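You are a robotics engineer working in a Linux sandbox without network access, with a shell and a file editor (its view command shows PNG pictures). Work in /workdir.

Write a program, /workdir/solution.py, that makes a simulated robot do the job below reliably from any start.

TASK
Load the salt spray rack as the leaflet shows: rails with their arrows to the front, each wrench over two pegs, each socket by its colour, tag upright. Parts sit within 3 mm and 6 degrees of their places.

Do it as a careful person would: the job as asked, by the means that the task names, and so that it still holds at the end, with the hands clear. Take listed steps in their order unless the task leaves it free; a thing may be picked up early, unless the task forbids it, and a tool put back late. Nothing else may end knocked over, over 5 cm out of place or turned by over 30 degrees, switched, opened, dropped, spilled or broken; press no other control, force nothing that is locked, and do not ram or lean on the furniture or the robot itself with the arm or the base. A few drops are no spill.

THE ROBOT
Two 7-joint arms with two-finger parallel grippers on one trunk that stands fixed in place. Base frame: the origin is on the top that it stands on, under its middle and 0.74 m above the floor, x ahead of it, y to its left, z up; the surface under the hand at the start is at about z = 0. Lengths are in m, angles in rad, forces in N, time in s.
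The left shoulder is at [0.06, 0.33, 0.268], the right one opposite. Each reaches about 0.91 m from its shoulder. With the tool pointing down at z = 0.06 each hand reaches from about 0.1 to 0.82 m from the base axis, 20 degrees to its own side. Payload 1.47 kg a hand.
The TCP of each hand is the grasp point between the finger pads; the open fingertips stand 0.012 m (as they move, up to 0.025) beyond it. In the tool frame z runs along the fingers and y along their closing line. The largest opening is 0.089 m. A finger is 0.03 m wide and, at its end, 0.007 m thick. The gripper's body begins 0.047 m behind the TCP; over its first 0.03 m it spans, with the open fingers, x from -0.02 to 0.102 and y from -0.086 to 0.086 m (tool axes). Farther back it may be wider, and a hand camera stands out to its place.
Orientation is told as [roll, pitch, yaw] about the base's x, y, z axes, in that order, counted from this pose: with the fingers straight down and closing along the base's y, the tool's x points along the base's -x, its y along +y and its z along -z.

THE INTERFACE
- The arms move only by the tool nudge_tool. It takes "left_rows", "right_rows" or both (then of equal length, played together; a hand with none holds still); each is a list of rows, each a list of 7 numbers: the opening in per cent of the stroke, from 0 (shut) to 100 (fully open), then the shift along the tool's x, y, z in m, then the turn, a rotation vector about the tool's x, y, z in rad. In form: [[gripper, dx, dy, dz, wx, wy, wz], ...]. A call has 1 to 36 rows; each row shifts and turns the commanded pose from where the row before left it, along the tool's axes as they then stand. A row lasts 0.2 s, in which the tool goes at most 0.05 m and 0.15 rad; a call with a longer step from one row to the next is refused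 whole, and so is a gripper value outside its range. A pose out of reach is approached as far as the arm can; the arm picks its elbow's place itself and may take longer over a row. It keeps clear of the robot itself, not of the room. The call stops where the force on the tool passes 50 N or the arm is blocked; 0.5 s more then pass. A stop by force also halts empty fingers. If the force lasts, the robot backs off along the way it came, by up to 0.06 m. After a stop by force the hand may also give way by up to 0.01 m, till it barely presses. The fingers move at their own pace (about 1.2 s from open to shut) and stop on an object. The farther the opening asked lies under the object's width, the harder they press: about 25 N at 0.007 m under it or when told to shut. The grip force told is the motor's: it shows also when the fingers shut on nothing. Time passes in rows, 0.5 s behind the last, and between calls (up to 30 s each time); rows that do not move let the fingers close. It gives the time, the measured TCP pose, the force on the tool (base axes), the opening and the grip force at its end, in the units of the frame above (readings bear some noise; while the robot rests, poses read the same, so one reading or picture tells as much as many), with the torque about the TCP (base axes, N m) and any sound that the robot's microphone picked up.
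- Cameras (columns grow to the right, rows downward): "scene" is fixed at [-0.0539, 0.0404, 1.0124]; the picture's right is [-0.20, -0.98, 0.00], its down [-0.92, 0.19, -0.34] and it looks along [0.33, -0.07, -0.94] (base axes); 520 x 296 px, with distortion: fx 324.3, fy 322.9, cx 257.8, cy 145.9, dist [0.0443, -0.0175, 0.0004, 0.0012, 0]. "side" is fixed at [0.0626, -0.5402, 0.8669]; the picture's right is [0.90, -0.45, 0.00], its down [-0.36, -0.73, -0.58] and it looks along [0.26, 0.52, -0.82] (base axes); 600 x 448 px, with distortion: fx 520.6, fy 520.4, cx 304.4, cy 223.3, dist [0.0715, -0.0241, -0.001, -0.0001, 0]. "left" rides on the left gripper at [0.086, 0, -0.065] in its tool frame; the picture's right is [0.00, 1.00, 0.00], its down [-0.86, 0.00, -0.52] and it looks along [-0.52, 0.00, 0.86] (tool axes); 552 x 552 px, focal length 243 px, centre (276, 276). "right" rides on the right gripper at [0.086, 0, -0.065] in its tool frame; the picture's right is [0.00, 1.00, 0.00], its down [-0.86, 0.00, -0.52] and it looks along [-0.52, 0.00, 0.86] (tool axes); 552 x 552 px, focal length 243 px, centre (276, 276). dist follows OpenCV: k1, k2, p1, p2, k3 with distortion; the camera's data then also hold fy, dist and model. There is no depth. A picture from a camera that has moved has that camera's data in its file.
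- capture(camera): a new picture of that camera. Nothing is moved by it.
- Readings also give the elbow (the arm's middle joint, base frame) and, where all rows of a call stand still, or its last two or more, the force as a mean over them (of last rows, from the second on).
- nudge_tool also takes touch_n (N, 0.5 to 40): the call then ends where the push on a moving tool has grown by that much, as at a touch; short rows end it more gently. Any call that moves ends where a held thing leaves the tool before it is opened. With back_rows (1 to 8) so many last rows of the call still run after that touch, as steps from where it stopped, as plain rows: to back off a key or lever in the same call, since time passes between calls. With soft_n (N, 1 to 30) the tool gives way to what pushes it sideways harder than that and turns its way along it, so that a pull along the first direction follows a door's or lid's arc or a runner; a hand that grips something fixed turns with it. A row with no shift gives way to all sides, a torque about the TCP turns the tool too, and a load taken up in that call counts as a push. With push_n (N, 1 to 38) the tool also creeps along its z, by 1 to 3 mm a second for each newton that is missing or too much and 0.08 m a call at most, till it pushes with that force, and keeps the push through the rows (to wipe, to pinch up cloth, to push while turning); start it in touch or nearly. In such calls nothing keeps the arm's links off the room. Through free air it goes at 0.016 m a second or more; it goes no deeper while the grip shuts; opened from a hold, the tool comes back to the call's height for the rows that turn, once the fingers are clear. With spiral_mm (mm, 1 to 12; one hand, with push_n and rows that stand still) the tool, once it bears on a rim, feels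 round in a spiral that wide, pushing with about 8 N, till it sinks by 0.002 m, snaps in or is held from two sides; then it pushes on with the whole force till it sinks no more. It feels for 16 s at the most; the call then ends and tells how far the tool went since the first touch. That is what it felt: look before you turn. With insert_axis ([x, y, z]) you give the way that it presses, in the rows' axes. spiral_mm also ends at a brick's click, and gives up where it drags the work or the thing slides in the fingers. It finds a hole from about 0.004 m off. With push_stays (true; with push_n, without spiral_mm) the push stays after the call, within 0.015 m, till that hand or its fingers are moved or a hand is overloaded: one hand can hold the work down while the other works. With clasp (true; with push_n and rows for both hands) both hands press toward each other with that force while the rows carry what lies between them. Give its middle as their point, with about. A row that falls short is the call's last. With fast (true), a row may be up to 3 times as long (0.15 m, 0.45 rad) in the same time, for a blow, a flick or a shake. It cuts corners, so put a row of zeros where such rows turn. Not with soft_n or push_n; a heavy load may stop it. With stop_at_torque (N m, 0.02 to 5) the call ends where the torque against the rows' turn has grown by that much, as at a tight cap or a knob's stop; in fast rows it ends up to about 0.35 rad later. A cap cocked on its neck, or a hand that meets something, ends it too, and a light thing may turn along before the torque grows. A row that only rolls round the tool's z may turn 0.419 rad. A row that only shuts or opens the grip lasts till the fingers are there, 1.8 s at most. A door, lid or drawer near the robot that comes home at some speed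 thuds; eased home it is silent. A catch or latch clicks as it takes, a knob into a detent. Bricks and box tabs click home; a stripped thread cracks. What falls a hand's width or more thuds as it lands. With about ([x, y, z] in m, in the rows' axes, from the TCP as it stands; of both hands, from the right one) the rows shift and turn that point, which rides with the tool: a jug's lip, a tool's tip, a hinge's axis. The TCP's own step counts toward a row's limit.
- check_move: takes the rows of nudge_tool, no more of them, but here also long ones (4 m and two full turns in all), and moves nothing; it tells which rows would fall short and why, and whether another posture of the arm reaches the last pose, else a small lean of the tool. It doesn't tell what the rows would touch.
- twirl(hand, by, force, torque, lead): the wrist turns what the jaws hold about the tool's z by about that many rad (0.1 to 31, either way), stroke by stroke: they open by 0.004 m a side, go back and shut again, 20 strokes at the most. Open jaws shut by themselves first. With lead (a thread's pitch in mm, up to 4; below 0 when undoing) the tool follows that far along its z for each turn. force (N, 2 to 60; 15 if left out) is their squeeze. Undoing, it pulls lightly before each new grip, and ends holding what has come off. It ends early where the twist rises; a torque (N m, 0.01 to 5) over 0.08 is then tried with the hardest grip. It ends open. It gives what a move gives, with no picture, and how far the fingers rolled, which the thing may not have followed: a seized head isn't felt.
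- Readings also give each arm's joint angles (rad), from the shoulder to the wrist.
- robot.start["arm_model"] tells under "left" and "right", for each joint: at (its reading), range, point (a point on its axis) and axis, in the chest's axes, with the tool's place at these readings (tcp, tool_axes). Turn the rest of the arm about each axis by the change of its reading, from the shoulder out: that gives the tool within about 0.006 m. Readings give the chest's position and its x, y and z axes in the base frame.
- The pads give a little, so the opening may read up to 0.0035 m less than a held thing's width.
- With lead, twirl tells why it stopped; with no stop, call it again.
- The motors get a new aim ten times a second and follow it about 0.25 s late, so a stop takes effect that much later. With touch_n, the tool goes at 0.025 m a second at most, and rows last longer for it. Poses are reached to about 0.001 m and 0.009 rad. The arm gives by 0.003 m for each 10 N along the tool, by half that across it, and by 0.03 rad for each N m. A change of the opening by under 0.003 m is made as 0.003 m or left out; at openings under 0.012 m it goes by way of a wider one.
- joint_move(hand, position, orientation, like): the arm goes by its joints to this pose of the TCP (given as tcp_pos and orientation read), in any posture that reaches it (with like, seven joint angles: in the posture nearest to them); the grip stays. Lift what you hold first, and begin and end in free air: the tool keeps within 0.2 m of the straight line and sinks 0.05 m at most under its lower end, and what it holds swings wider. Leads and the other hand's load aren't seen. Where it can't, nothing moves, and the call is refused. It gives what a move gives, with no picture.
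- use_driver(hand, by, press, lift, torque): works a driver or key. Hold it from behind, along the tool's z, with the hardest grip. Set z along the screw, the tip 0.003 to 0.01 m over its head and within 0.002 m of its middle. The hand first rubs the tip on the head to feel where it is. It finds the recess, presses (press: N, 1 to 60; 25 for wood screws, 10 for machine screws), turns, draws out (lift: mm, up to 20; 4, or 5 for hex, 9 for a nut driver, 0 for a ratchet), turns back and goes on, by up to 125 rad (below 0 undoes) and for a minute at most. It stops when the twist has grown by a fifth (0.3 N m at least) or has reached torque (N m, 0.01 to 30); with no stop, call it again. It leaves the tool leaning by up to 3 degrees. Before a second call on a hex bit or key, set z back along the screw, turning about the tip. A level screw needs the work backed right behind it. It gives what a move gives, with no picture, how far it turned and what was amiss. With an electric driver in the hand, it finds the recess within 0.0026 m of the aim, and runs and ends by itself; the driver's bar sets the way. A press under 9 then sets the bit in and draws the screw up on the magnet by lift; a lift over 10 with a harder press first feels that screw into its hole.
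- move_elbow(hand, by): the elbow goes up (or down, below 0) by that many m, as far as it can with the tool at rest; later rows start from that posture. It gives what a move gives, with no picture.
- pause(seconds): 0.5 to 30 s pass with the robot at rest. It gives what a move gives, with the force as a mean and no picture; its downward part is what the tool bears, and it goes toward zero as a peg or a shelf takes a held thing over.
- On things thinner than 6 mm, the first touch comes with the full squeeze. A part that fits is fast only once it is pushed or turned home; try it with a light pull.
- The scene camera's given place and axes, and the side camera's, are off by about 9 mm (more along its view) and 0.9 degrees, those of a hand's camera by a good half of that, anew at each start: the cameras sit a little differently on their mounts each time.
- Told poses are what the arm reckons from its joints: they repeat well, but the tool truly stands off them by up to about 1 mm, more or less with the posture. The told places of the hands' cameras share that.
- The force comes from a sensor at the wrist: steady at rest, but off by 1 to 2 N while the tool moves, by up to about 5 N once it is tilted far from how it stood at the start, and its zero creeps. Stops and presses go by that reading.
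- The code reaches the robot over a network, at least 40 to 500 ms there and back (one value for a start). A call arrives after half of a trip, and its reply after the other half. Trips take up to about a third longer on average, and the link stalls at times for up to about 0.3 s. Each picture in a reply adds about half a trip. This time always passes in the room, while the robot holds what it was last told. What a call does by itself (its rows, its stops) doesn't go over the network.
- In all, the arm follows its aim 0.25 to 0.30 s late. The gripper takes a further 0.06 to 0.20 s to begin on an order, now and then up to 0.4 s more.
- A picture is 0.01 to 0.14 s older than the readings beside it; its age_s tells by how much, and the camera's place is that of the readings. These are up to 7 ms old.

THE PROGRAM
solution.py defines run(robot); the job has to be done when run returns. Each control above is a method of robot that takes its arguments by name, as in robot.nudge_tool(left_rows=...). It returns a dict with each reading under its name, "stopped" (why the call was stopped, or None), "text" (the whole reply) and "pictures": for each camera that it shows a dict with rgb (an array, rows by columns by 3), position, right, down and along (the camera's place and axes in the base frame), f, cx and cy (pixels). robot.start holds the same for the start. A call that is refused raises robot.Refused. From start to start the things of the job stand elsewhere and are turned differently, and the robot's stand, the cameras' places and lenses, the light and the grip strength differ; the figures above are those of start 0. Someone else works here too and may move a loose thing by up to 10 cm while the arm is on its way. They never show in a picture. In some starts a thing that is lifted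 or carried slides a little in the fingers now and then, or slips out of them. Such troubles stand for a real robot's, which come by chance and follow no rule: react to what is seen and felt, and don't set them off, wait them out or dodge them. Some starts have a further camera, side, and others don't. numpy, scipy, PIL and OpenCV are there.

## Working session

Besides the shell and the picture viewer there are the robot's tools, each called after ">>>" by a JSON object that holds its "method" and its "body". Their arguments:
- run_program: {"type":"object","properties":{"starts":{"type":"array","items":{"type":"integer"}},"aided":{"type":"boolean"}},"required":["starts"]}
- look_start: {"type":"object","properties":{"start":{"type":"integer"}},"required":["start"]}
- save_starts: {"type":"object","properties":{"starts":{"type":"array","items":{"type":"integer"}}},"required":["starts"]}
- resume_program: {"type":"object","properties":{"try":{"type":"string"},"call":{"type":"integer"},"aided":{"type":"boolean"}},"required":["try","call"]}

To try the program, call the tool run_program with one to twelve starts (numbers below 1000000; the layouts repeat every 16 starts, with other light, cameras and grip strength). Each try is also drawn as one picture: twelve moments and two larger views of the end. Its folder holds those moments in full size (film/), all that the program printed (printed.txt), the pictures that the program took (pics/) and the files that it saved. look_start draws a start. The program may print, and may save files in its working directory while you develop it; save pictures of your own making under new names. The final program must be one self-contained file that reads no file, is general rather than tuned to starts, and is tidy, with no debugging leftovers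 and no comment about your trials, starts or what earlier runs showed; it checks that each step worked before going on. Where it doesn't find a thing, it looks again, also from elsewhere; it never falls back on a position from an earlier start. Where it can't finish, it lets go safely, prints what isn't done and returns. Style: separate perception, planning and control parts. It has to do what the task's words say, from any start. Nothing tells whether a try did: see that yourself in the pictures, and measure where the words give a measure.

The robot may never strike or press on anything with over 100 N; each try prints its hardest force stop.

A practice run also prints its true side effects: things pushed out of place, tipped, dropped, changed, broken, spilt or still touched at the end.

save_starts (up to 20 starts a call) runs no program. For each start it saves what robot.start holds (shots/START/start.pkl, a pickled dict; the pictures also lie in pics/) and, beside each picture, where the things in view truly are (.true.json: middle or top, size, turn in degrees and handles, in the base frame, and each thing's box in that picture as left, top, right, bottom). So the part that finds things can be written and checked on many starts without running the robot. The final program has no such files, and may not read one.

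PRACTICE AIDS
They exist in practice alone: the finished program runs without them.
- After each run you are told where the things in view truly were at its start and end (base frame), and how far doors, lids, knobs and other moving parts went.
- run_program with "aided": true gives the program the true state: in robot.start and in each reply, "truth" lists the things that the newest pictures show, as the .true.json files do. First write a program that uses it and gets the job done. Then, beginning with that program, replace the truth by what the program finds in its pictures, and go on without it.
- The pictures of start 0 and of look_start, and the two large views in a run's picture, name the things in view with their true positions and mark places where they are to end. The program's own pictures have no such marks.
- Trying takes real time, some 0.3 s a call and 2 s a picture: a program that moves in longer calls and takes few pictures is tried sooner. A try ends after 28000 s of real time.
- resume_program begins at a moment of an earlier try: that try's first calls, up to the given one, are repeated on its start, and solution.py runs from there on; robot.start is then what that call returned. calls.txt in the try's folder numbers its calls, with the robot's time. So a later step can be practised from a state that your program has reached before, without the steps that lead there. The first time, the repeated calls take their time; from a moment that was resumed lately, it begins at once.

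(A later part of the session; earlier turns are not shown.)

```bash
cd /workdir && cat src/00_head.py src/10_geom.py src/20_things.py src/25_hand.py
```

```text
"""Loads the salt spray rack as its leaflet shows.

The file has four parts: geometry (poses and the shapes of the things), perception (finding
those shapes in the hand cameras' pictures), planning (grasps and arm postures) and control
(the moves, each one checked before the next).
"""
import copy
import itertools
from contextlib import suppress
from dataclasses import dataclass, field, replace
from functools import cache, cached_property, lru_cache

import cv2
import numpy as np
from scipy.spatial import KDTree
from scipy.spatial.transform import Rotation

MM = 1e-3
DEG = np.pi / 180
X, Y, Z = np.eye(3)
DOWN = np.diag([-1.0, 1.0, -1.0])       # upside down: the tool's axes at roll, pitch and yaw 0


# ======================================================================================
# Geometry: poses (4 x 4 matrices) and shapes
# ======================================================================================

def turn(rotvec):
    return cv2.Rodrigues(np.asarray(rotvec, float))[0]


def rotvec(rotation):
    return Rotation.from_matrix(rotation[:3, :3]).as_rotvec()


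def pose(position=(0, 0, 0), rotation=None):
    matrix = np.eye(4)
    matrix[:3, 3] = position
    if rotation is not None:
        matrix[:3, :3] = rotation[:3, :3]
    return matrix


def flat_pose(x, y, z=0.0, yaw=0.0):
    return pose((x, y, z), turn((0, 0, yaw)))


def inverse(matrix):
    return pose(-matrix[:3, :3].T @ matrix[:3, 3], matrix[:3, :3].T)


def apply(matrix, points):
    return np.asarray(points) @ matrix[:3, :3].T + matrix[:3, 3]


def shifted(matrix, shift):
    return pose(matrix[:3, 3] + shift, matrix)


def raised(matrix, height):
    return shifted(matrix, (0, 0, height))


def unit(vectors):
    vectors = np.asarray(vectors, float)
    return vectors / (np.linalg.norm(vectors, axis=-1, keepdims=True) + 1e-12)


def wrap(angle):
    return (angle + np.pi) % (2 * np.pi) - np.pi


def yaw_of(matrix):
    return np.arctan2(matrix[1, 0], matrix[0, 0])


def angle_between(a, b):
    return np.arccos(np.clip(unit(a) @ unit(b), -1, 1))


def angle_of(matrix):
    return np.arccos(np.clip((np.trace(matrix[:3, :3]) - 1) / 2, -1, 1))


def distance(a, b):
    return np.linalg.norm(a[:3, 3] - b[:3, 3])


def between(a, b, share):
    return pose(a[:3, 3] + share * (b[:3, 3] - a[:3, 3]),
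                a[:3, :3] @ turn(share * rotvec(inverse(a) @ b)))


class Shape:
    """A rigid thing: convex solids that hide and block, their painted skin, and their edges.

    It is built from measures in mm and kept in m. Round solids stand along the shape's z.
    """
    SIDES = 16

    def __init__(self, colour=None, spacing=2.5, grain=3.5):
        self.colour, self.spacing, self.grain = colour, spacing, grain
        self.points, self.tangents = np.zeros((0, 3)), np.zeros((0, 3))
        self.flanks = np.zeros((0, 6))      # x, y, z, radius, slope, side: outlines of round solids
        self.planes = np.zeros((0, self.SIDES + 2, 4))
        self.spheres = np.zeros((0, 4))
        self.corners, self.hulls = np.zeros((0, 3)), []
        self.skin, self.paint = np.zeros((0, 3)), np.zeros(0, object)

    @cached_property
    def middle(self):
        return (self.corners.min(0) + self.corners.max(0)) / 2

    @cached_property
    def radius(self):
        return np.linalg.norm(self.corners - self.middle, axis=1).max()

    @staticmethod
    def steps(length, spacing, least=1):
        count = max(least, int(round(length / spacing)))
        return (np.arange(count) + 0.5) / count

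    def edge(self, points, tangents):
        self.points = np.vstack([self.points, points * MM])
        self.tangents = np.vstack([self.tangents, np.broadcast_to(unit(tangents), points.shape)])

    def line(self, a, b):
        a, b = np.array(a, float), np.array(b, float)
        self.edge(a + self.steps(np.linalg.norm(b - a), self.spacing)[:, None] * (b - a), b - a)

    def outline(self, corners):
        for a, b in zip(corners, np.roll(corners, -1, axis=0)):
            self.line(a, b)

    def rectangle(self, x, y, z, width, depth):
        corners = np.array([(x + i * width / 2, y + j * depth / 2, z)
                            for i, j in ((-1, -1), (1, -1), (1, 1), (-1, 1))])
        self.outline(corners)
        return corners

    def circle(self, x, y, z, radius):
        angle = 2 * np.pi * self.steps(2 * np.pi * radius, self.spacing, 12)
        cos, sin = np.cos(angle), np.sin(angle)
        self.edge(np.c_[x + radius * cos, y + radius * sin, z + 0 * cos], np.c_[-sin, cos, 0 * cos])

    def dots(self, points, colour):
        self.skin = np.vstack([self.skin, np.reshape(points, (-1, 3)) * MM])
        self.paint = np.r_[self.paint, [colour] * (len(self.skin) - len(self.paint))]

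    def patch(self, corners, colour, grain=None):
        """Paints the face between four corners."""
        a, b, c, d = np.array(corners, float)
        across, along = (self.steps(np.linalg.norm(side), grain or self.grain) for side in (b - a, d - a))
        near, far = a + across[:, None] * (b - a), d + across[:, None] * (c - d)
        self.dots(near + along[:, None, None] * (far - near), colour)

    def hoop(self, x, y, z, radius, colour):
        """Paints a level circle."""
        angle = 2 * np.pi * self.steps(2 * np.pi * radius, self.grain)
        self.dots(np.c_[x + radius * np.cos(angle), y + radius * np.sin(angle), z + 0 * angle], colour)

    def scrape(self, x, y, z, width, depth):
        """Takes the paint off a level rectangle."""
        gone = (np.abs(self.skin / MM - (x, y, z)) < (width / 2, depth / 2, 0.7)).all(1)
        self.paint[gone] = None

    def solid(self, foot, top):
        """Adds the convex solid between two level, counter-clockwise polygons."""
        foot, top = np.array(foot) * MM, np.array(top) * MM
        normals = unit(np.cross(np.roll(foot, -1, axis=0) - foot, top - foot))
        planes = np.tile([0, 0, 1, -top[0, 2]], (self.SIDES + 2, 1))
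        planes[0] = 0, 0, -1, foot[0, 2]
        planes[2:2 + len(foot)] = np.c_[normals, -(normals * foot).sum(1)]
        corners = np.vstack([foot, top])
        middle = corners.mean(0)
        self.planes = np.concatenate([self.planes, planes[None]])
        self.spheres = np.vstack([self.spheres, [*middle, np.linalg.norm(corners - middle, axis=1).max()]])
        self.corners = np.vstack([self.corners, corners])
        self.hulls.append(corners)

    def box(self, x, y, z0, z1, width, depth):
        foot, top = self.rectangle(x, y, z0, width, depth), self.rectangle(x, y, z1, width, depth)
        self.solid(foot, top)
        self.patch(top, self.colour)
        for k in range(4):
            self.line(foot[k], top[k])
            self.patch([foot[k - 1], foot[k], top[k], top[k - 1]], self.colour)

    def lathe(self, x, y, profile, bore=0.0, rims=(0, -1)):
        """Adds a round body from its (z, radius) profile; rims are the corners that show as edges."""
        angle = 2 * np.pi * np.arange(self.SIDES) / self.SIDES
        rings = [np.c_[x + r * np.cos(angle), y + r * np.sin(angle), z + 0 * angle] for z, r in profile]
        for index in rims:
            self.circle(x, y, *profile[index])
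        for (z0, r0), (z1, r1), foot, top in zip(profile, profile[1:], rings, rings[1:]):
            self.solid(foot, top)
            length = np.hypot(z1 - z0, r1 - r0)
            for t, side in itertools.product(self.steps(length, self.spacing), (-1, 1)):
                place = np.array([x, y, z0 + t * (z1 - z0), r0 + t * (r1 - r0)]) * MM
                self.flanks = np.vstack([self.flanks, [*place, (r1 - r0) / (z1 - z0), side]])
            for t in self.steps(length, self.grain):
                self.hoop(x, y, z0 + t * (z1 - z0), r0 + t * (r1 - r0), self.colour)
        height, radius = profile[-1]
        for t in self.steps(radius - bore, self.grain):
            self.hoop(x, y, height, bore + t * (radius - bore), self.colour)

    def edges_from(self, eye):
        """Edge points and their directions for an eye in the shape's frame, hidden ones included."""
        x, y, z, radius, slope, side = self.flanks.T
        reach = (radius + slope * (eye[2] - z)) / (np.hypot(eye[0] - x, eye[1] - y) + 1e-9)
        angle = np.arctan2(eye[1] - y, eye[0] - x) + side * np.arccos(np.clip(reach, -1, 1))
        cos, sin = np.cos(angle), np.sin(angle)
        points = np.vstack([self.points, np.c_[x + radius * cos, y + radius * sin, z]])
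        tangents = np.vstack([self.tangents, unit(np.c_[slope * cos, slope * sin, 1 + 0 * cos])])
        return points, tangents, np.r_[np.ones(len(self.points), bool), np.abs(reach) < 1]

    def hides(self, points, eye, margin=-0.25 * MM):
        """Which points the solids, grown by the margin, hide from the eye (all in the shape's frame)."""
        rays, centres = eye - points, eye - self.spheres[:, :3]
        lengths, reaches = np.einsum('pk,pk->p', rays, rays)[:, None], rays @ centres.T
        along = np.clip(reaches / lengths, 0, 1)
        misses = np.einsum('sk,sk->s', centres, centres) - 2 * along * reaches + along ** 2 * lengths
        point, solid = np.nonzero(misses < (self.spheres[:, 3] + 2 * max(margin, 0)) ** 2)
        near = (self.planes[solid, :, :3] @ points[point, :, None])[..., 0].T + self.planes[solid, :, 3].T - margin
        far = (self.planes @ np.r_[eye, 1])[solid].T - margin
        crossing = near / np.where(near == far, 1e-12, near - far)
        enter = np.where(near > 0, np.where(far > 0, 2.0, crossing), 0.0).max(0)
        leave = np.where((far > 0) & (near <= 0), crossing, 1.0).min(0)
        hidden = np.zeros(len(points), bool)
        hidden[point[enter < leave]] = True
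        return hidden

    def clearance(self, points):
        """How far each point (in the shape's frame) lies outside the solids, at the least."""
        depths = points @ self.planes[..., :3].reshape(-1, 3).T + self.planes[..., 3].ravel()
        return depths.reshape(len(points), *self.planes.shape[:2]).max(2).min(1)


# ======================================================================================
# The things of the job (measures in mm) and their places on the rack
# ======================================================================================

MAST = np.array([-60, 0]) * MM
COLOURS = ('silver', 'black', 'gold', 'blue')           # of the sockets and the wrenches
PLATE = 14.0                                            # height of the rack's plate
SOCKET_PEGS = [(-112.0 + 48 * k, 85.2) for k in range(4)]
LABEL_Y = 63.3
RING, SLOT = (98.2, 78.3), (-113.3, 20.1)
RAIL_PLACE, RAIL_SPLAY = (75.2, -35.55), 15.9 * DEG     # of the right rail; the left one mirrors it
RAIL_PEGS = {'blue': (54.7, 3.35), 'gold': (18.25, 4.43), 'black': (-18.2, 5.5), 'silver': (-54.6, 6.55)}
# Half the length between the rings, their outer radius and thickness, both bores, the shaft's width.
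WRENCHES = {'blue': (60.1, 8.2, 7.4, (4.3, 4.85), 8.4), 'gold': (70.1, 9.7, 8.0, (5.35, 5.9), 9.7),
            'black': (80.2, 11.2, 8.6, (6.45, 7.05), 10.9), 'silver': (90.1, 12.7, 9.2, (7.65, 8.15), 12.1)}


def peg(shape, x, y, z0, z1, radius):
    shape.lathe(x, y, [(z0, radius), (z1 - 2, radius), (z1, radius - 1.15)])


def rack_shape():
    shape = Shape('slate', spacing=3.5, grain=7)
    shape.box(0, 0, 0, 13.6, 275.3, 231.6)
    shape.hulls.clear()                 # the plate stays open to a search, for things may lie on it
    shape.colour, shape.spacing, shape.grain = 'white', 2.0, 3.0
    for (x, y), colour in zip(SOCKET_PEGS, ('white', 'black', 'gold', 'blue')):
        peg(shape, x, y, PLATE, 34, 5.5)
        shape.scrape(x, LABEL_Y, PLATE, 44, 14)
        label = shape.rectangle(x, LABEL_Y, 14.3, 42, 12)
        shape.patch(label, colour, 4)
        shape.hulls.append(label * MM)
    for side, (x, y) in itertools.product((-1, 1), ((65.2, -0.45), (85.2, -70.65))):
        peg(shape, side * x, y, PLATE, 30, 4.0)
    shape.lathe(*RING, [(PLATE, 21), (30, 21)], bore=16.7)
    shape.circle(*RING, 30, 16.7)
    shape.box(*SLOT, PLATE, 26, 44, 16)
    shape.rectangle(*SLOT, 26, 38.1, 7.3)
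    shape.scrape(*SLOT, 26, 39, 8)
    return shape


def rail_shape():
    shape = Shape('white')
    shape.box(0, 0, 0, 22, 22, 140)
    for y, radius in RAIL_PEGS.values():
        peg(shape, 0, y, 22, 36, radius)
    for y in (-36.45, 36.45):
        shape.scrape(0, y, 22, 11, 11)
        shape.circle(0, y, 22, 4.43)
    shape.scrape(0, 0, 22, 16, 17)
    shape.outline([(0, -7.7, 22), (7.2, 7.45, 22), (-7.2, 7.45, 22)])
    shape.patch([(-5.5, 6.5, 22), (5.5, 6.5, 22), (0, -5, 22), (0, -5, 22)], 'red', 2)
    return shape


def wrench_shape(colour):
    half, radius, thickness, bores, width = WRENCHES[colour]
    shape = Shape(colour, spacing=1.5, grain=3)
    for side, bore in zip((-1, 1), bores):
        shape.lathe(side * half, 0, [(-thickness / 2, radius - 0.2), (thickness / 2, radius - 0.3)], bore)
        shape.circle(side * half, 0, thickness / 2, bore)
    shape.spacing = 4.0
    shape.box(0, 0, -2.5, 2.5, 2 * (half - radius + 1), width)
    return shape


def socket_shape(colour):
    shape = Shape(colour, spacing=1.5, grain=3)
    shape.lathe(0, 0, [(0, 11.2), (15, 11.2), (18, 12.7), (37.3, 12.7), (38, 12.1)], bore=10.7)
    shape.outline([(10.7 * np.sin(angle), 10.7 * np.cos(angle), 38) for angle in np.arange(6) * np.pi / 3])
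    shape.circle(0, 0, 0, 7.2)
    return shape


def tag_shape():
    shape = Shape('gold', spacing=1.5, grain=3)
    shape.box(0, 0, 0, 46, 36, 4)
    for x, y in itertools.product(np.linspace(-14, 14, 9), (-2, 2)):
        shape.line((x, y, 35.5), (x, y, 40.5))          # the lettering near its top
    return shape


def tube_shape():
    shape = Shape('white', spacing=2.0)
    shape.lathe(0, 0, [(0, 15), (75, 15)], bore=11.85)
    shape.circle(0, 0, 75, 11.85)
    return shape


def funnel_shape():
    shape = Shape('orange', spacing=2.0)
    shape.lathe(0, 0, [(0, 9.5), (1.5, 11), (15, 11)], bore=11, rims=(0,))
    shape.lathe(0, 0, [(15, 17.7), (20, 17.7), (34, 28), (46, 28)], bore=25.4, rims=(-1,))
    shape.circle(0, 0, 46, 25.4)
    return shape


def tag_holder_shape():
    shape = Shape('white')
    shape.box(0, 0, 0, 5.7, 52, 36)
    shape.box(0, 0, 5.7, 18, 44, 16)
    return shape


def funnel_holder_shape():
    shape = Shape('white')
    shape.lathe(0, 0, [(0, 26), (5, 26)], bore=16)
    shape.lathe(0, 0, [(5, 16), (24, 16)], bore=11.9)
    shape.circle(0, 0, 24, 11.9)
    return shape


def wrench_rest_shape():
    shape = Shape('wood', spacing=3.5, grain=4)
    for side in (-1, 1):
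        shape.box(0, side * 37.5, 0, 14, 170, 12)
        shape.box(side * 80.5, 0, 0, 4, 9, 63)
    return shape


def leaflet_shape():
    shape = Shape('white', spacing=10, grain=8)
    foot, top = ([(-210, y, z), (210, y, z), (210, 193, z), (-210, 193, z)] for y, z in ((0, 2), (186, 264)))
    shape.solid(foot, top)
    shape.outline([foot[0], foot[1], top[1], top[0]])
    shape.patch([foot[0], foot[1], top[1], top[0]], 'white')
    for side in (0, 1):
        shape.patch([foot[side], foot[3 - side], top[3 - side], top[side]], None)
    shape.spacing = 5
    for picture in ([(60, 12), (143, 12), (143, 79), (60, 79)], [(-153, 28), (-70, 14), (-52, 63), (-135, 75)]):
        corners = np.array([(x, 0.579 * up, 2 + 0.815 * up) for x, up in picture])
        shape.outline(corners)
        shape.patch(corners, 'black')
    return shape


def instrument_stand_shape():
    shape = Shape('slate', spacing=4, grain=6)
    shape.box(0, 0, 0, 8, 188, 63)
    shape.box(0, 0, 102, 110, 188, 40)
    for side in (-1, 1):
        shape.box(side * 91, 0, 8, 102, 6, 40)
    for x, shape.colour, radius, top in ((-58, 'white', 16, 126), (0, 'blue', 12, 127), (58, 'red', 13, 139)):
        shape.lathe(x, 0, [(110, radius), (top, radius)])
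    return shape


def robot_shape():
    """The robot's two columns and its camera mast, in the base frame."""
    shape = Shape(spacing=50, grain=9)
    for side, (z0, z1, radius) in itertools.product((-1, 1), ((0, 12, 63), (12, 190, 50), (190, 340, 68))):
        shape.lathe(60, side * 330, [(z0, radius), (z1, radius)])
    shape.lathe(0, 0, [(0, 50), (68, 50)])
    shape.box(-10, 0, 68, 112, 140, 56)
    shape.lathe(*MAST / MM, [(112, 27), (700, 27)])
    return shape


@dataclass(eq=False)
class Grip:
    """Where a part may be pinched, in mm: how far past that point the fingertips reach, and how far
    it may lie off the middle of the pads."""
    middle: tuple
    axis: tuple
    width: float
    depths: tuple
    cost: float = 0.0
    offsets: tuple = (0,)


def round_grips(height, width, depths, cost=0.0, offsets=(0, -9, 9)):
    return [Grip((0, 0, height), (np.cos(angle), np.sin(angle), 0), width, depths, cost, offsets)
            for angle in np.arange(0, 180, 15) * DEG]


@dataclass(eq=False)
class Kind:
    """A sort of thing."""
    name: str
    shape: Shape
    period: float = 2 * np.pi           # the turn about z after which it fits as before; 0 if it is round
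    stand: float = 0.0                  # the height of its frame where it is laid out
    grips: list = ()
    tumbles: tuple = ()                 # turns (degrees) that bring it from upright to another way to rest
    fine_period: float = None           # the turn after which even its fine features are as the leaflet shows
    guises: tuple = (0,)                # the turns about z (degrees) that only fine features tell apart
    two_ended: bool = False             # whether it looks nearly the same end for end

    @property
    def turns(self):
        """The turns about z at which it fits its place."""
        return np.arange(0, 2 * np.pi - 1e-6, self.period or 15 * DEG)

    def as_shown(self, yaw):
        """Whether that turn leaves even its fine features as the leaflet shows them."""
        return not self.fine_period or np.cos(2 * np.pi * yaw / self.fine_period) > 0.99

    def lookalikes(self, fallen):
        """The changes of its pose that only its fine features tell."""
        ends = [pose(), pose(2 * self.shape.middle, DOWN)] if fallen and self.two_ended else [pose()]
        return [end @ flat_pose(0, 0, 0, yaw * DEG) for end in ends for yaw in self.guises]

    def rests(self, heights):
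        """The poses in which it may rest on surfaces of these heights, its middle over the origin."""
        for height, tumble in itertools.product(heights, ((0, 0, 0), *self.tumbles)):
            rotation = turn(np.multiply(tumble, DEG))
            x, y, _ = rotation @ self.shape.middle
            yield pose((-x, -y, height - (self.shape.corners @ rotation[2]).min()), rotation)


def wrench_kind(colour):
    half, radius, *_, width = WRENCHES[colour]
    grips = [Grip((x, 0, 0), Y, width, (8, 2.2), abs(x) / 15) for x in range(-60, 61, 10) if abs(x) < half - radius - 17]
    return Kind(f'{colour} wrench', wrench_shape(colour), np.pi, 16.5 * MM, grips, fine_period=2 * np.pi, guises=(0, 180))


def socket_kind(colour):
    return Kind(f'{colour} socket', socket_shape(colour), 0, grips=round_grips(27, 25.4, (9, 3)), tumbles=OVER,
                fine_period=np.pi / 3, guises=(0, 15, 30, 45), two_ended=True)


OVER = ((90, 0, 0), (180, 0, 0))
RACK = Kind('rack', rack_shape())
RAIL = Kind('rail', rail_shape(), tumbles=((0, 90, 0), (0, -90, 0)), guises=(0, 180),
            grips=[Grip((0, y, 13), X, 22, (8, 2), abs(y) / 40) for y in range(-54, 55, 18)]
            + [Grip((0, y, 31), Y, 2 * radius, (4, 1), 3, (-12, -6, 0, 6, 12))
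               for y, radius in (RAIL_PEGS['black'], RAIL_PEGS['gold'])])
TAG = Kind('tag', tag_shape(), np.pi, 6 * MM, tumbles=((90, 0, 0), (0, 90, 0)), two_ended=True,
           grips=[Grip((0, 0, 34), Y, 4, (12, 4)), Grip((0, 0, 34), X, 36, (12, 4, 0.5), 1.5),
                  Grip((0, 0, 28), X, 36, (0.5,), 3, (-14.5, 14.5))])
TUBE = Kind('tube', tube_shape(), 0, tumbles=OVER, two_ended=True,
            grips=round_grips(58, 30, (12, 4)) + round_grips(40, 30, (8, 4), 1))
FUNNEL = Kind('funnel', funnel_shape(), 0, tumbles=((62.4, 0, 0), (180, 0, 0)),
              grips=round_grips(40, 56, (10, 4)) + round_grips(7, 22, (5, 2), 2, (0, -11, 11)))
TAG_HOLDER = Kind('tag holder', tag_holder_shape(), np.pi)
FURNITURE = [Kind('leaflet', leaflet_shape()), Kind('instrument stand', instrument_stand_shape()),
             Kind('funnel holder', funnel_holder_shape(), 0), Kind('wrench rest', wrench_rest_shape(), np.pi)]


@dataclass(eq=False)
class Step:
    """A part's place in the rack's frame, and how far it goes down over its pegs or into its hole."""
    name: str
    kind: Kind
    place: np.ndarray
    depth: float


def leaflet_steps():
    def step(name, kind, x, y, z, depth, yaw=0.0):
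        return Step(name or kind.name, kind, flat_pose(x * MM, y * MM, z * MM, yaw), depth * MM)

    x, y = RAIL_PLACE
    steps = [step(f'{name} rail', RAIL, side * x, y, PLATE, 16, side * RAIL_SPLAY)
             for name, side in (('left', -1), ('right', 1))]
    steps += [step('', wrench_kind(colour), 0, y + along * np.cos(RAIL_SPLAY), 36 + WRENCHES[colour][2] / 2, 14)
              for colour, (along, _) in RAIL_PEGS.items()]
    steps += [step('', socket_kind(colour), *place, PLATE, 20) for colour, place in zip(COLOURS, SOCKET_PEGS)]
    return steps + [step('', TAG, *SLOT, PLATE, 12), step('', TUBE, *RING, PLATE, 16),
                    step('', FUNNEL, *RING, 74, 15)]


STEPS = leaflet_steps()


# ======================================================================================
# The hand
# ======================================================================================

STROKE = 0.0889
PALM = np.array([((-27, -54, -60), (27, 54, -45))]) * MM
BACK_OF_HAND = np.array([((-38, -54, -170), (38, 54, -60)), ((-60, -25, -125), (-30, 25, -80)),
                         ((30, -15, -105), (75, 15, -76)), ((71, -15, -105), (109, 15, -61)),
                         ((-48, -48, -290), (48, 48, -170))]) * MM


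def tool_pose(position, yaw, lean=(0, 0, 0)):
    return pose(position, turn(lean) @ turn((0, 0, yaw)) @ DOWN)


def fingertip(gap):
    """How far the fingertips stand beyond the TCP: they swing forward as they close."""
    return np.sqrt(0.055 ** 2 - (gap / 2 - 0.009) ** 2) - 0.030


@lru_cache
def finger_boxes(gap):
    """Lower and upper corners of the boxes that make up the fingers, in the tool's frame."""
    y, z = gap / 2 / MM, fingertip(gap) / MM
    finger = [(15, 6.5, 0, 42), (8.5, 12.5, 7, 42), (15, 19, 34, 54), (15, 36, 46, 66), (18, 52, 57, 90)]
    boxes = [((-half, low, z - top), (half, high, z - bottom))
             for half, out, bottom, top in finger for low, high in ((y, y + out), (-y - out, -y))]
    return np.array(boxes) * MM


def hand_boxes(gap):
    return np.vstack([finger_boxes(gap), PALM, BACK_OF_HAND])
```

```bash
cd /workdir && cat src/30_view.py src/35_search.py
```

```text
# ======================================================================================
# Perception 1: pictures, and shapes fitted to their edges
# ======================================================================================

# Each paint's ranges of warmth (red over blue), hue (green per warmth) and lightness.
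# They are logarithms, counted from the colour of the table.
ANY = (-9, 9)
PAINTS = {'blue': ((-9, -0.27), ANY, ANY), 'gold': ((0.2, 9), (0.14, 0.8), ANY),
          'orange': ((0.33, 9), (-0.25, 0.1), ANY), 'wood': ((0.18, 0.62), (-0.1, 0.14), ANY),
          'red': ((0.25, 9), (-9, -0.28), ANY), 'black': ((-0.27, 0.18), ANY, (-9, -0.68)),
          'white': ((-0.19, -0.035), ANY, (-0.45, 9)), 'slate': ((-0.27, -0.11), ANY, (-0.6, 0.02)),
          'silver': ((-0.27, 0.09), ANY, (-0.65, 9))}


def within(values, low, high, softness):
    margin = np.minimum((values - low) / softness(low), (high - values) / softness(high))
    return np.clip(margin + 0.5, 0, 1)


def tones_of(image):
    """Warmth, greenness and lightness of each pixel."""
    red, green, blue = np.moveaxis(np.log(image + 8), -1, 0)
    return np.stack([red - blue, green - (red + blue) / 2, (red + green + blue) / 3], -1)


@dataclass
class Camera:
    """What is learnt about a hand camera: how it truly sits on its mount, and its colour cast."""
    correction: np.ndarray = field(default_factory=pose)
    tints: list = field(default_factory=list)


class View:
    """One picture of a hand camera."""

    def __init__(self, picture, camera, tool, gap):
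        self.camera, self.tool, self.gap = camera, tool, gap
        axes = np.c_[picture['right'], picture['down'], picture['along']]
        self.told = pose(picture['position'], Rotation.from_matrix(axes).as_matrix())
        self.focal, self.centre = picture['f'], np.array([picture['cx'], picture['cy']]) - 0.5
        self.image = cv2.GaussianBlur(np.asarray(picture['rgb'], np.float32), (0, 0), 0.7)
        self.mask_hand()
        steps = np.linalg.norm(self.image[:, 1:] - self.image[:, :-1], axis=2)
        self.noise = np.median(steps[self.free[:, 1:] > 0]) + 0.3
        self.paints = {}
        tones = tones_of(self.image[self.free > 0][::7])
        self.dull = tones[(np.abs(tones[:, 0] - 0.15) < 0.25) & (tones[:, 2] > 4.2)]
        if self.eye[2] > 0.3 and len(self.dull):
            table = np.abs(self.dull[:, 0] - np.percentile(self.dull[:, 0], 72)) < 0.04
            camera.tints.append(np.median(self.dull[table, :2], axis=0))

    @property
    def pose(self):
        return self.told @ self.camera.correction

    @property
    def eye(self):
        return self.pose[:3, 3]

    def paint(self, colour):
        """How well each pixel has that paint's colour, from 0 to 255.

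        Tones count from the table's, which is the warmest of the large dull surfaces.
        """
        if colour not in self.paints:
            tint = np.median(self.camera.tints, axis=0)
            table = np.abs(self.dull[:, 0] - tint[0]) < 0.04
            lightness = np.median(self.dull[table, 2]) if table.sum() > 500 else np.log(185)
            warmth, green, light = np.moveaxis(tones_of(self.image) - np.float32([*tint, lightness]), -1, 0)
            warmths, hues, lights = PAINTS[colour]
            self.paints[colour] = np.uint8(255 * within(warmth, *warmths, lambda bound: 0.03 + 0.3 * abs(bound))
                                           * within(green / np.maximum(warmth, 0.25), *hues, lambda bound: 0.1)
                                           * within(light, *lights, lambda bound: 0.15))
        return self.paints[colour]

    def pixels(self, local):
        """Projects points given in the camera's frame."""
        return local[..., :2] / np.maximum(local[..., 2:], 1e-3) * self.focal + self.centre

    def project(self, points):
        return self.pixels(apply(inverse(self.pose), points))

    def mask(self, corners):
        """Takes a convex solid out of the free part of the picture."""
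        hull = cv2.convexHull(np.clip(self.project(corners), -1e4, 1e4).astype(np.int32))
        cv2.fillConvexPoly(self.free, hull, 0)
        cv2.polylines(self.free, [hull], True, 0, 5)

    def mask_hand(self):
        """Marks the part of the picture that the hand's own fingers and body leave free."""
        self.free = np.zeros(self.image.shape[:2], np.uint8)
        self.free[3:-3, 3:-3] = 1
        for box in (*finger_boxes(self.gap), *PALM):
            self.mask(apply(self.tool, list(itertools.product(*box.T))))

    def without(self, bodies):
        """The view with these bodies masked, so that nothing else is taken to be where they are."""
        view = copy.copy(self)
        view.free = self.free.copy()
        for corners in (apply(body.pose, hull) for body in bodies for hull in body.shape.hulls):
            if ((corners - self.eye) @ self.pose[:3, 2]).min() > 0.01:
                view.mask(corners)
        return view

    def shows(self, points, blockers=()):
        """Which points lie in the free part of the picture, with none of the bodies before them."""
        column, row = np.clip(np.rint(self.project(points)), 0, len(self.free) - 1).astype(int).T
        shown = self.free[row, column] > 0
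        for body in blockers:
            if shown.any() and body.near_sight(points[shown], self.eye):
                local = inverse(body.pose)
                shown[shown] = ~body.shape.hides(apply(local, points[shown]), apply(local, self.eye), 0.4 * MM)
        return shown

    def crossings(self, pixels, normals, reach):
        """Offsets and strengths (0 to 1) of the edges that cross each normal within the reach."""
        offsets = np.arange(-reach - 1, reach + 1.1, 0.5)
        lines = pixels[:, None] + offsets[:, None] * normals[:, None]
        sideways = normals[:, None, ::-1] * (1, -1)
        left, middle, right = (sample(self.image, lines + k * sideways) for k in (-1, 0, 1))
        profile = (left + middle + right) / 3
        slope = np.linalg.norm(profile[:, 2:] - profile[:, :-2], axis=2)
        aslant = np.linalg.norm(left - right, axis=2)[:, 2:-2] / 2
        before, here, after = slope[:, :-2], slope[:, 1:-1], slope[:, 2:]
        peak = (here > before) & (here >= after) & (here > 1.5 * self.noise)
        offsets = offsets[2:-2] + 0.25 * (before - after) / np.where(peak, before - 2 * here + after, -1)
        strength = here ** 2 / (here ** 2 + (3 * self.noise) ** 2 + 4 * aslant ** 2)
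        return np.where(peak, offsets, 0), np.where(peak, strength, 0)


def sample(image, pixels, interpolation=cv2.INTER_CUBIC):
    pixels = np.asarray(pixels, np.float32)
    return cv2.remap(image, pixels[..., 0], pixels[..., 1], interpolation, borderMode=cv2.BORDER_REPLICATE)


@dataclass(eq=False)
class Body:
    """A shape at a place."""
    shape: Shape
    pose: np.ndarray

    @property
    def middle(self):
        return apply(self.pose, self.shape.middle)

    @property
    def skin(self):
        return apply(self.pose, self.shape.skin)

    def near_sight(self, points, eye):
        """Whether the body may stand between the eye and any of the points."""
        centre = self.middle - eye
        rays = points - eye
        along = np.clip(rays @ centre / (rays ** 2).sum(1), 0, 1)
        return np.linalg.norm(centre - along[:, None] * rays, axis=1).min() < self.shape.radius


class Match:
    """A body's visible edges in one view, with the picture's edges that lie near them."""

    def __init__(self, body, view, reach, blockers=()):
        self.view = view
        eye = apply(inverse(body.pose), view.eye)
        points, tangents, real = body.shape.edges_from(eye)
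        real[real] = view.shows(apply(body.pose, points[real]), blockers)
        real[real] = ~body.shape.hides(points[real], eye)
        self.points, self.tangents = apply(body.pose, points[real]), tangents[real]
        self.size = len(self.points)
        if not self.size:
            return
        local = apply(inverse(view.pose), self.points)
        pixels = view.pixels(local)
        stride = view.project(apply(body.pose, points[real] + MM * tangents[real])) - pixels
        normals = unit(stride)[:, ::-1] * (1, -1)
        self.weight = np.minimum(1, np.linalg.norm(stride, axis=1) * body.shape.spacing / 2.5)
        self.offsets, self.strength = view.crossings(pixels, normals, reach)
        slope = np.c_[normals, -(normals * local[:, :2]).sum(1) / local[:, 2]] * view.focal / local[:, 2:]
        self.slope = slope @ view.pose[:3, :3].T

    def rates(self, frame):
        """Pixels that each edge point moves across its edge as the body shifts and turns in a frame."""
        slope = self.slope @ frame[:3, :3]
        return np.c_[slope, np.cross(apply(inverse(frame), self.points), slope)]

    def pull(self, moved, blur):
        """Where the picture's edges draw the points, once they have moved so far, and how firmly."""
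        near = self.strength * np.exp(-0.5 * ((self.offsets - moved[:, None]) / blur) ** 2)
        total = near.sum(1)
        return (near * self.offsets).sum(1) / (total + 1e-9), self.weight * total / (total + 0.25)

    def support(self):
        """The summed strength of the picture's edges that lie on the body's."""
        return self.weight @ (self.strength * np.exp(-0.5 * (self.offsets / 0.9) ** 2)).max(1)


def as_seen(body, view):
    """The edges of the body that face the view, each drawn to where the picture shows it."""
    shape, match = Shape(spacing=body.shape.spacing), Match(body, view, 2)
    shape.corners = body.shape.corners
    if match.size:
        nearness = match.strength * np.exp(-0.5 * match.offsets ** 2)
        offsets = match.offsets[np.arange(match.size), nearness.argmax(1)] * (nearness.max(1) > 0.25)
        points = match.points + match.slope * (offsets / (match.slope ** 2).sum(1))[:, None]
        shape.points, shape.tangents = apply(inverse(body.pose), points), match.tangents
    return shape


def settle(matches, rates, slack, spent, reach):
    """The step of the unknowns that lays the matches on their edges, and the spread that is left.

    The unknowns are held within their slack, of which earlier steps have spent a part.
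    """
    step, prior = np.zeros(len(slack)), np.diag(1 / np.square(slack))
    for blur in np.geomspace(reach / 1.7, max(reach / 4, 0.6), 7):
        normal, drive = prior.copy(), -prior @ spent
        for match, rate in zip(matches, rates):
            goal, weight = match.pull(rate @ step, blur)
            normal += rate.T @ (rate * weight[:, None]) / blur ** 2
            drive += rate.T @ (weight * goal) / blur ** 2
        step = np.linalg.solve(normal, drive)
    return step, np.linalg.inv(normal)


def stepped(step):
    return pose(step[:3], turn(step[3:]))


def slack_of(shift, tilt, lift=None, spin=None):
    """Slack in mm and degrees: level shift, tilt, rise and turn about z."""
    lift, spin = shift if lift is None else lift, tilt if spin is None else spin
    return np.maximum(np.r_[np.array([shift, shift, lift]) * MM, np.array([tilt, tilt, spin]) * DEG], 1e-6)


def fit(body, views, slack, reaches=(4, 2.5, 2), blockers=(), axes=None, riders=()):
    """The body, moved within the slack (along the given axes) to where the views show it and its riders."""
    group, spent = [body, *riders], np.zeros(6)
    for reach in reaches:
        matches = [Match(member, view, reach, [*blockers, *(other for other in group if other is not member)])
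                   for member, view in itertools.product(group, views)]
        matches = [match for match in matches if match.size]
        frame = pose(group[0].middle, axes)
        step, _ = settle(matches, [match.rates(frame) for match in matches], slack, spent, reach)
        group = [Body(member.shape, frame @ stepped(step) @ inverse(frame) @ member.pose) for member in group]
        spent += step
    return group[0]


def calibrate(bodies, views, reaches):
    """Moves the bodies on the table and corrects the cameras' mounts until all views agree."""
    cameras = list({id(view.camera): view.camera for view in views}.values())
    groups = [*bodies, *cameras, *views]
    slack = np.concatenate([slack_of(20, 0, 0, 5)] * len(bodies) + [slack_of(5, 0.6)] * len(cameras)
                           + [slack_of(0.06, 0.005)] * len(views))
    column = {id(group): slice(6 * k, 6 * k + 6) for k, group in enumerate(groups)}
    for reach in reaches:
        matches, rates = [], []
        for body, view in itertools.product(bodies, views):
            match = Match(body, view, reach, [other for other in bodies if other is not body])
            if match.size:
                rate = np.zeros((match.size, len(slack)))
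                rate[:, column[id(body)]] = match.rates(pose(body.pose[:3, 3]))
                rate[:, column[id(view)]] = rate[:, column[id(view.camera)]] = -match.rates(view.pose)
                matches.append(match)
                rates.append(rate)
        step, _ = settle(matches, rates, slack, 0 * slack, reach)
        for body in bodies:
            own = step[column[id(body)]]
            body.pose = pose(body.pose[:3, 3] + own[:3], turn(own[3:]) @ body.pose[:3, :3])
        for camera in cameras:
            camera.correction = camera.correction @ stepped(step[column[id(camera)]])
    for view in views:
        view.mask_hand()


# ======================================================================================
# Perception 2: searching the table for a thing
# ======================================================================================

class Mosaic:
    """The views laid over each other on a level grid. At a thing's own heights they agree on it."""

    def __init__(self, views, area, cell):
        self.views, self.cell = views, cell
        self.origin = np.array(area[0], float)
        self.size = tuple(int(count) for count in (np.array(area[1]) - self.origin) / cell + 1)
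        self.images = [np.uint8(cv2.GaussianBlur(view.image, (0, 0), 0.3 * cell * view.focal / view.eye[2]) + 0.5)
                       for view in views]
        self.layers = {}

    def laid(self, view, image, height):
        corner = np.c_[(self.cell, 0, 0), (0, self.cell, 0), (*self.origin, height) - view.eye]
        lens = np.array([[view.focal, 0, view.centre[0]], [0, view.focal, view.centre[1]], [0, 0, 1]])
        return cv2.warpPerspective(image, lens @ view.pose[:3, :3].T @ corner, self.size,
                                   flags=cv2.INTER_LINEAR | cv2.WARP_INVERSE_MAP)

    def shares(self, height):
        """Each view's share in each cell, out of 255: near views count most."""
        if (height, 'shares') not in self.layers:
            x, y = (self.origin[k] + self.cell * np.arange(self.size[k], dtype=np.float32) for k in (0, 1))
            weights = []
            for view in self.views:
                seen = cv2.erode(self.laid(view, view.free, height), None) * (view.eye[2] > height + 0.03)
                reach = (x - view.eye[0]) ** 2 + (y[:, None] - view.eye[1]) ** 2 + (height - view.eye[2]) ** 2
                weights.append((seen / reach).astype(np.float32))
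            self.layers[height, 'shares'] = np.uint8(np.array(weights) * (255 / (sum(weights) + 1.5)))
        return self.layers[height, 'shares']

    def layer(self, height, colour=None):
        """A paint's colour at that height or, with none, the edges as doubled-angle vectors."""
        if (height, colour) not in self.layers:
            total = 0
            for view, image, share in zip(self.views, self.images, self.shares(height)):
                share = np.float32(share) / 255
                if colour:
                    total += share / 255 * self.laid(view, view.paint(colour), height)
                    continue
                flat = self.laid(view, image, height)
                dx, dy = (cv2.Sobel(flat, cv2.CV_32F, *order, scale=1 / 8) for order in ((1, 0), (0, 1)))
                xx, yy, xy = (cv2.transform(a * b, np.ones((1, 3))) for a, b in ((dx, dx), (dy, dy), (dx, dy)))
                total += share / (xx + yy + 120) * np.array([xx - yy, 2 * xy])
            self.layers[height, colour] = total
        return self.layers[height, colour]

    def template(self, shape, rest):
        """What shows of a resting shape from above: (point, layer, weight, edge's angle) for each mark."""
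        eye = apply(inverse(rest), (0, 0, 50))
        points, tangents, real = shape.edges_from(eye)
        real &= ~shape.hides(points, eye) & (np.abs(tangents @ rest[2, :3]) < 0.9)
        groups = [(None, points[real], tangents[real] @ rest[:3, :3].T, 90)]
        colours = sorted(set(shape.paint) - {None})
        groups += [(colour, shape.skin[shape.paint == colour], None, 40 // len(colours)) for colour in colours]
        marks, step = [], 1.5 * self.cell
        for colour, points, tangents, count in groups:
            chosen = np.random.default_rng(0).permutation(len(points))[:count]
            for k, point in zip(chosen, apply(rest, points[chosen])):
                layer = self.layer(step * round(point[2] / step), colour)
                weight = (0.4 / len(colours) if colour else 1) / len(chosen)
                marks.append((point, layer, weight, None if colour else np.arctan2(*tangents[k, 1::-1])))
        return marks

    def places(self, shape, rest, period, count):
        """The most likely poses of a shape that rests in the given way, turned by up to the period."""
        marks = self.template(shape, rest)
        width, height = self.size
        best, best_yaw = np.full((height, width), -1, np.float32), np.zeros((height, width))
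        pad = int(max(np.linalg.norm(mark[0][:2]) for mark in marks) / self.cell) + 2
        for yaw in np.linspace(0, period, int(period * max(pad / 2, 7)) + 1, endpoint=False):
            total, spin = np.zeros((height + 2 * pad, width + 2 * pad), np.float32), turn((0, 0, yaw))
            for point, layer, weight, angle in marks:
                column, row = pad - np.rint((spin @ point)[:2] / self.cell).astype(int)
                window = total[row:row + height, column:column + width]
                if angle is None:
                    cv2.scaleAdd(layer, weight, window, window)
                else:
                    cv2.scaleAdd(layer[0], -weight * np.cos(2 * (angle + yaw)), window, window)
                    cv2.scaleAdd(layer[1], -weight * np.sin(2 * (angle + yaw)), window, window)
            score = total[pad:-pad, pad:-pad]
            best_yaw[score > best] = yaw
            np.maximum(best, score, out=best)
        rows, columns = np.nonzero(best == cv2.dilate(best, np.ones((9, 9))))
        order = np.argsort(-best[rows, columns])[:count]
        return [(best[row, column], flat_pose(*self.origin + self.cell * np.array([column, row]), 0,
                                              best_yaw[row, column]) @ rest)
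                for row, column in zip(rows[order], columns[order])]


def likeness(body, views, blockers=()):
    """How well the views show the body's edges and its colours, each from 0 to 1."""
    shape, edges, colours = body.shape, np.array([0, 8.0]), {}
    step = max(1, len(shape.skin) // 400)
    skin, paint = shape.skin[::step], shape.paint[::step]
    for view in views:
        match = Match(body, view, 2, blockers)
        if not match.size:
            continue
        edges += match.support(), match.weight.sum()
        shown = view.shows(apply(body.pose, skin), blockers)
        shown[shown] = ~shape.hides(skin[shown], apply(inverse(body.pose), view.eye))
        for colour in set(paint[shown]) - {None}:
            pixels = view.project(apply(body.pose, skin[shown & (paint == colour)]))
            cells = pixels // (shape.grain * MM * view.focal / np.linalg.norm(body.middle - view.eye))
            pixels = pixels[np.unique(cells @ (1, 1e4), return_index=True)[1]]      # faces count as large as they look
            colours.setdefault(colour, []).extend(sample(view.paint(colour), [pixels], cv2.INTER_LINEAR)[0] / 255)
    weights = [min(len(values), 15) for values in colours.values()]
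    return edges[0] / edges[1], np.dot([np.mean(values) for values in colours.values()], weights) / max(sum(weights), 1)
```

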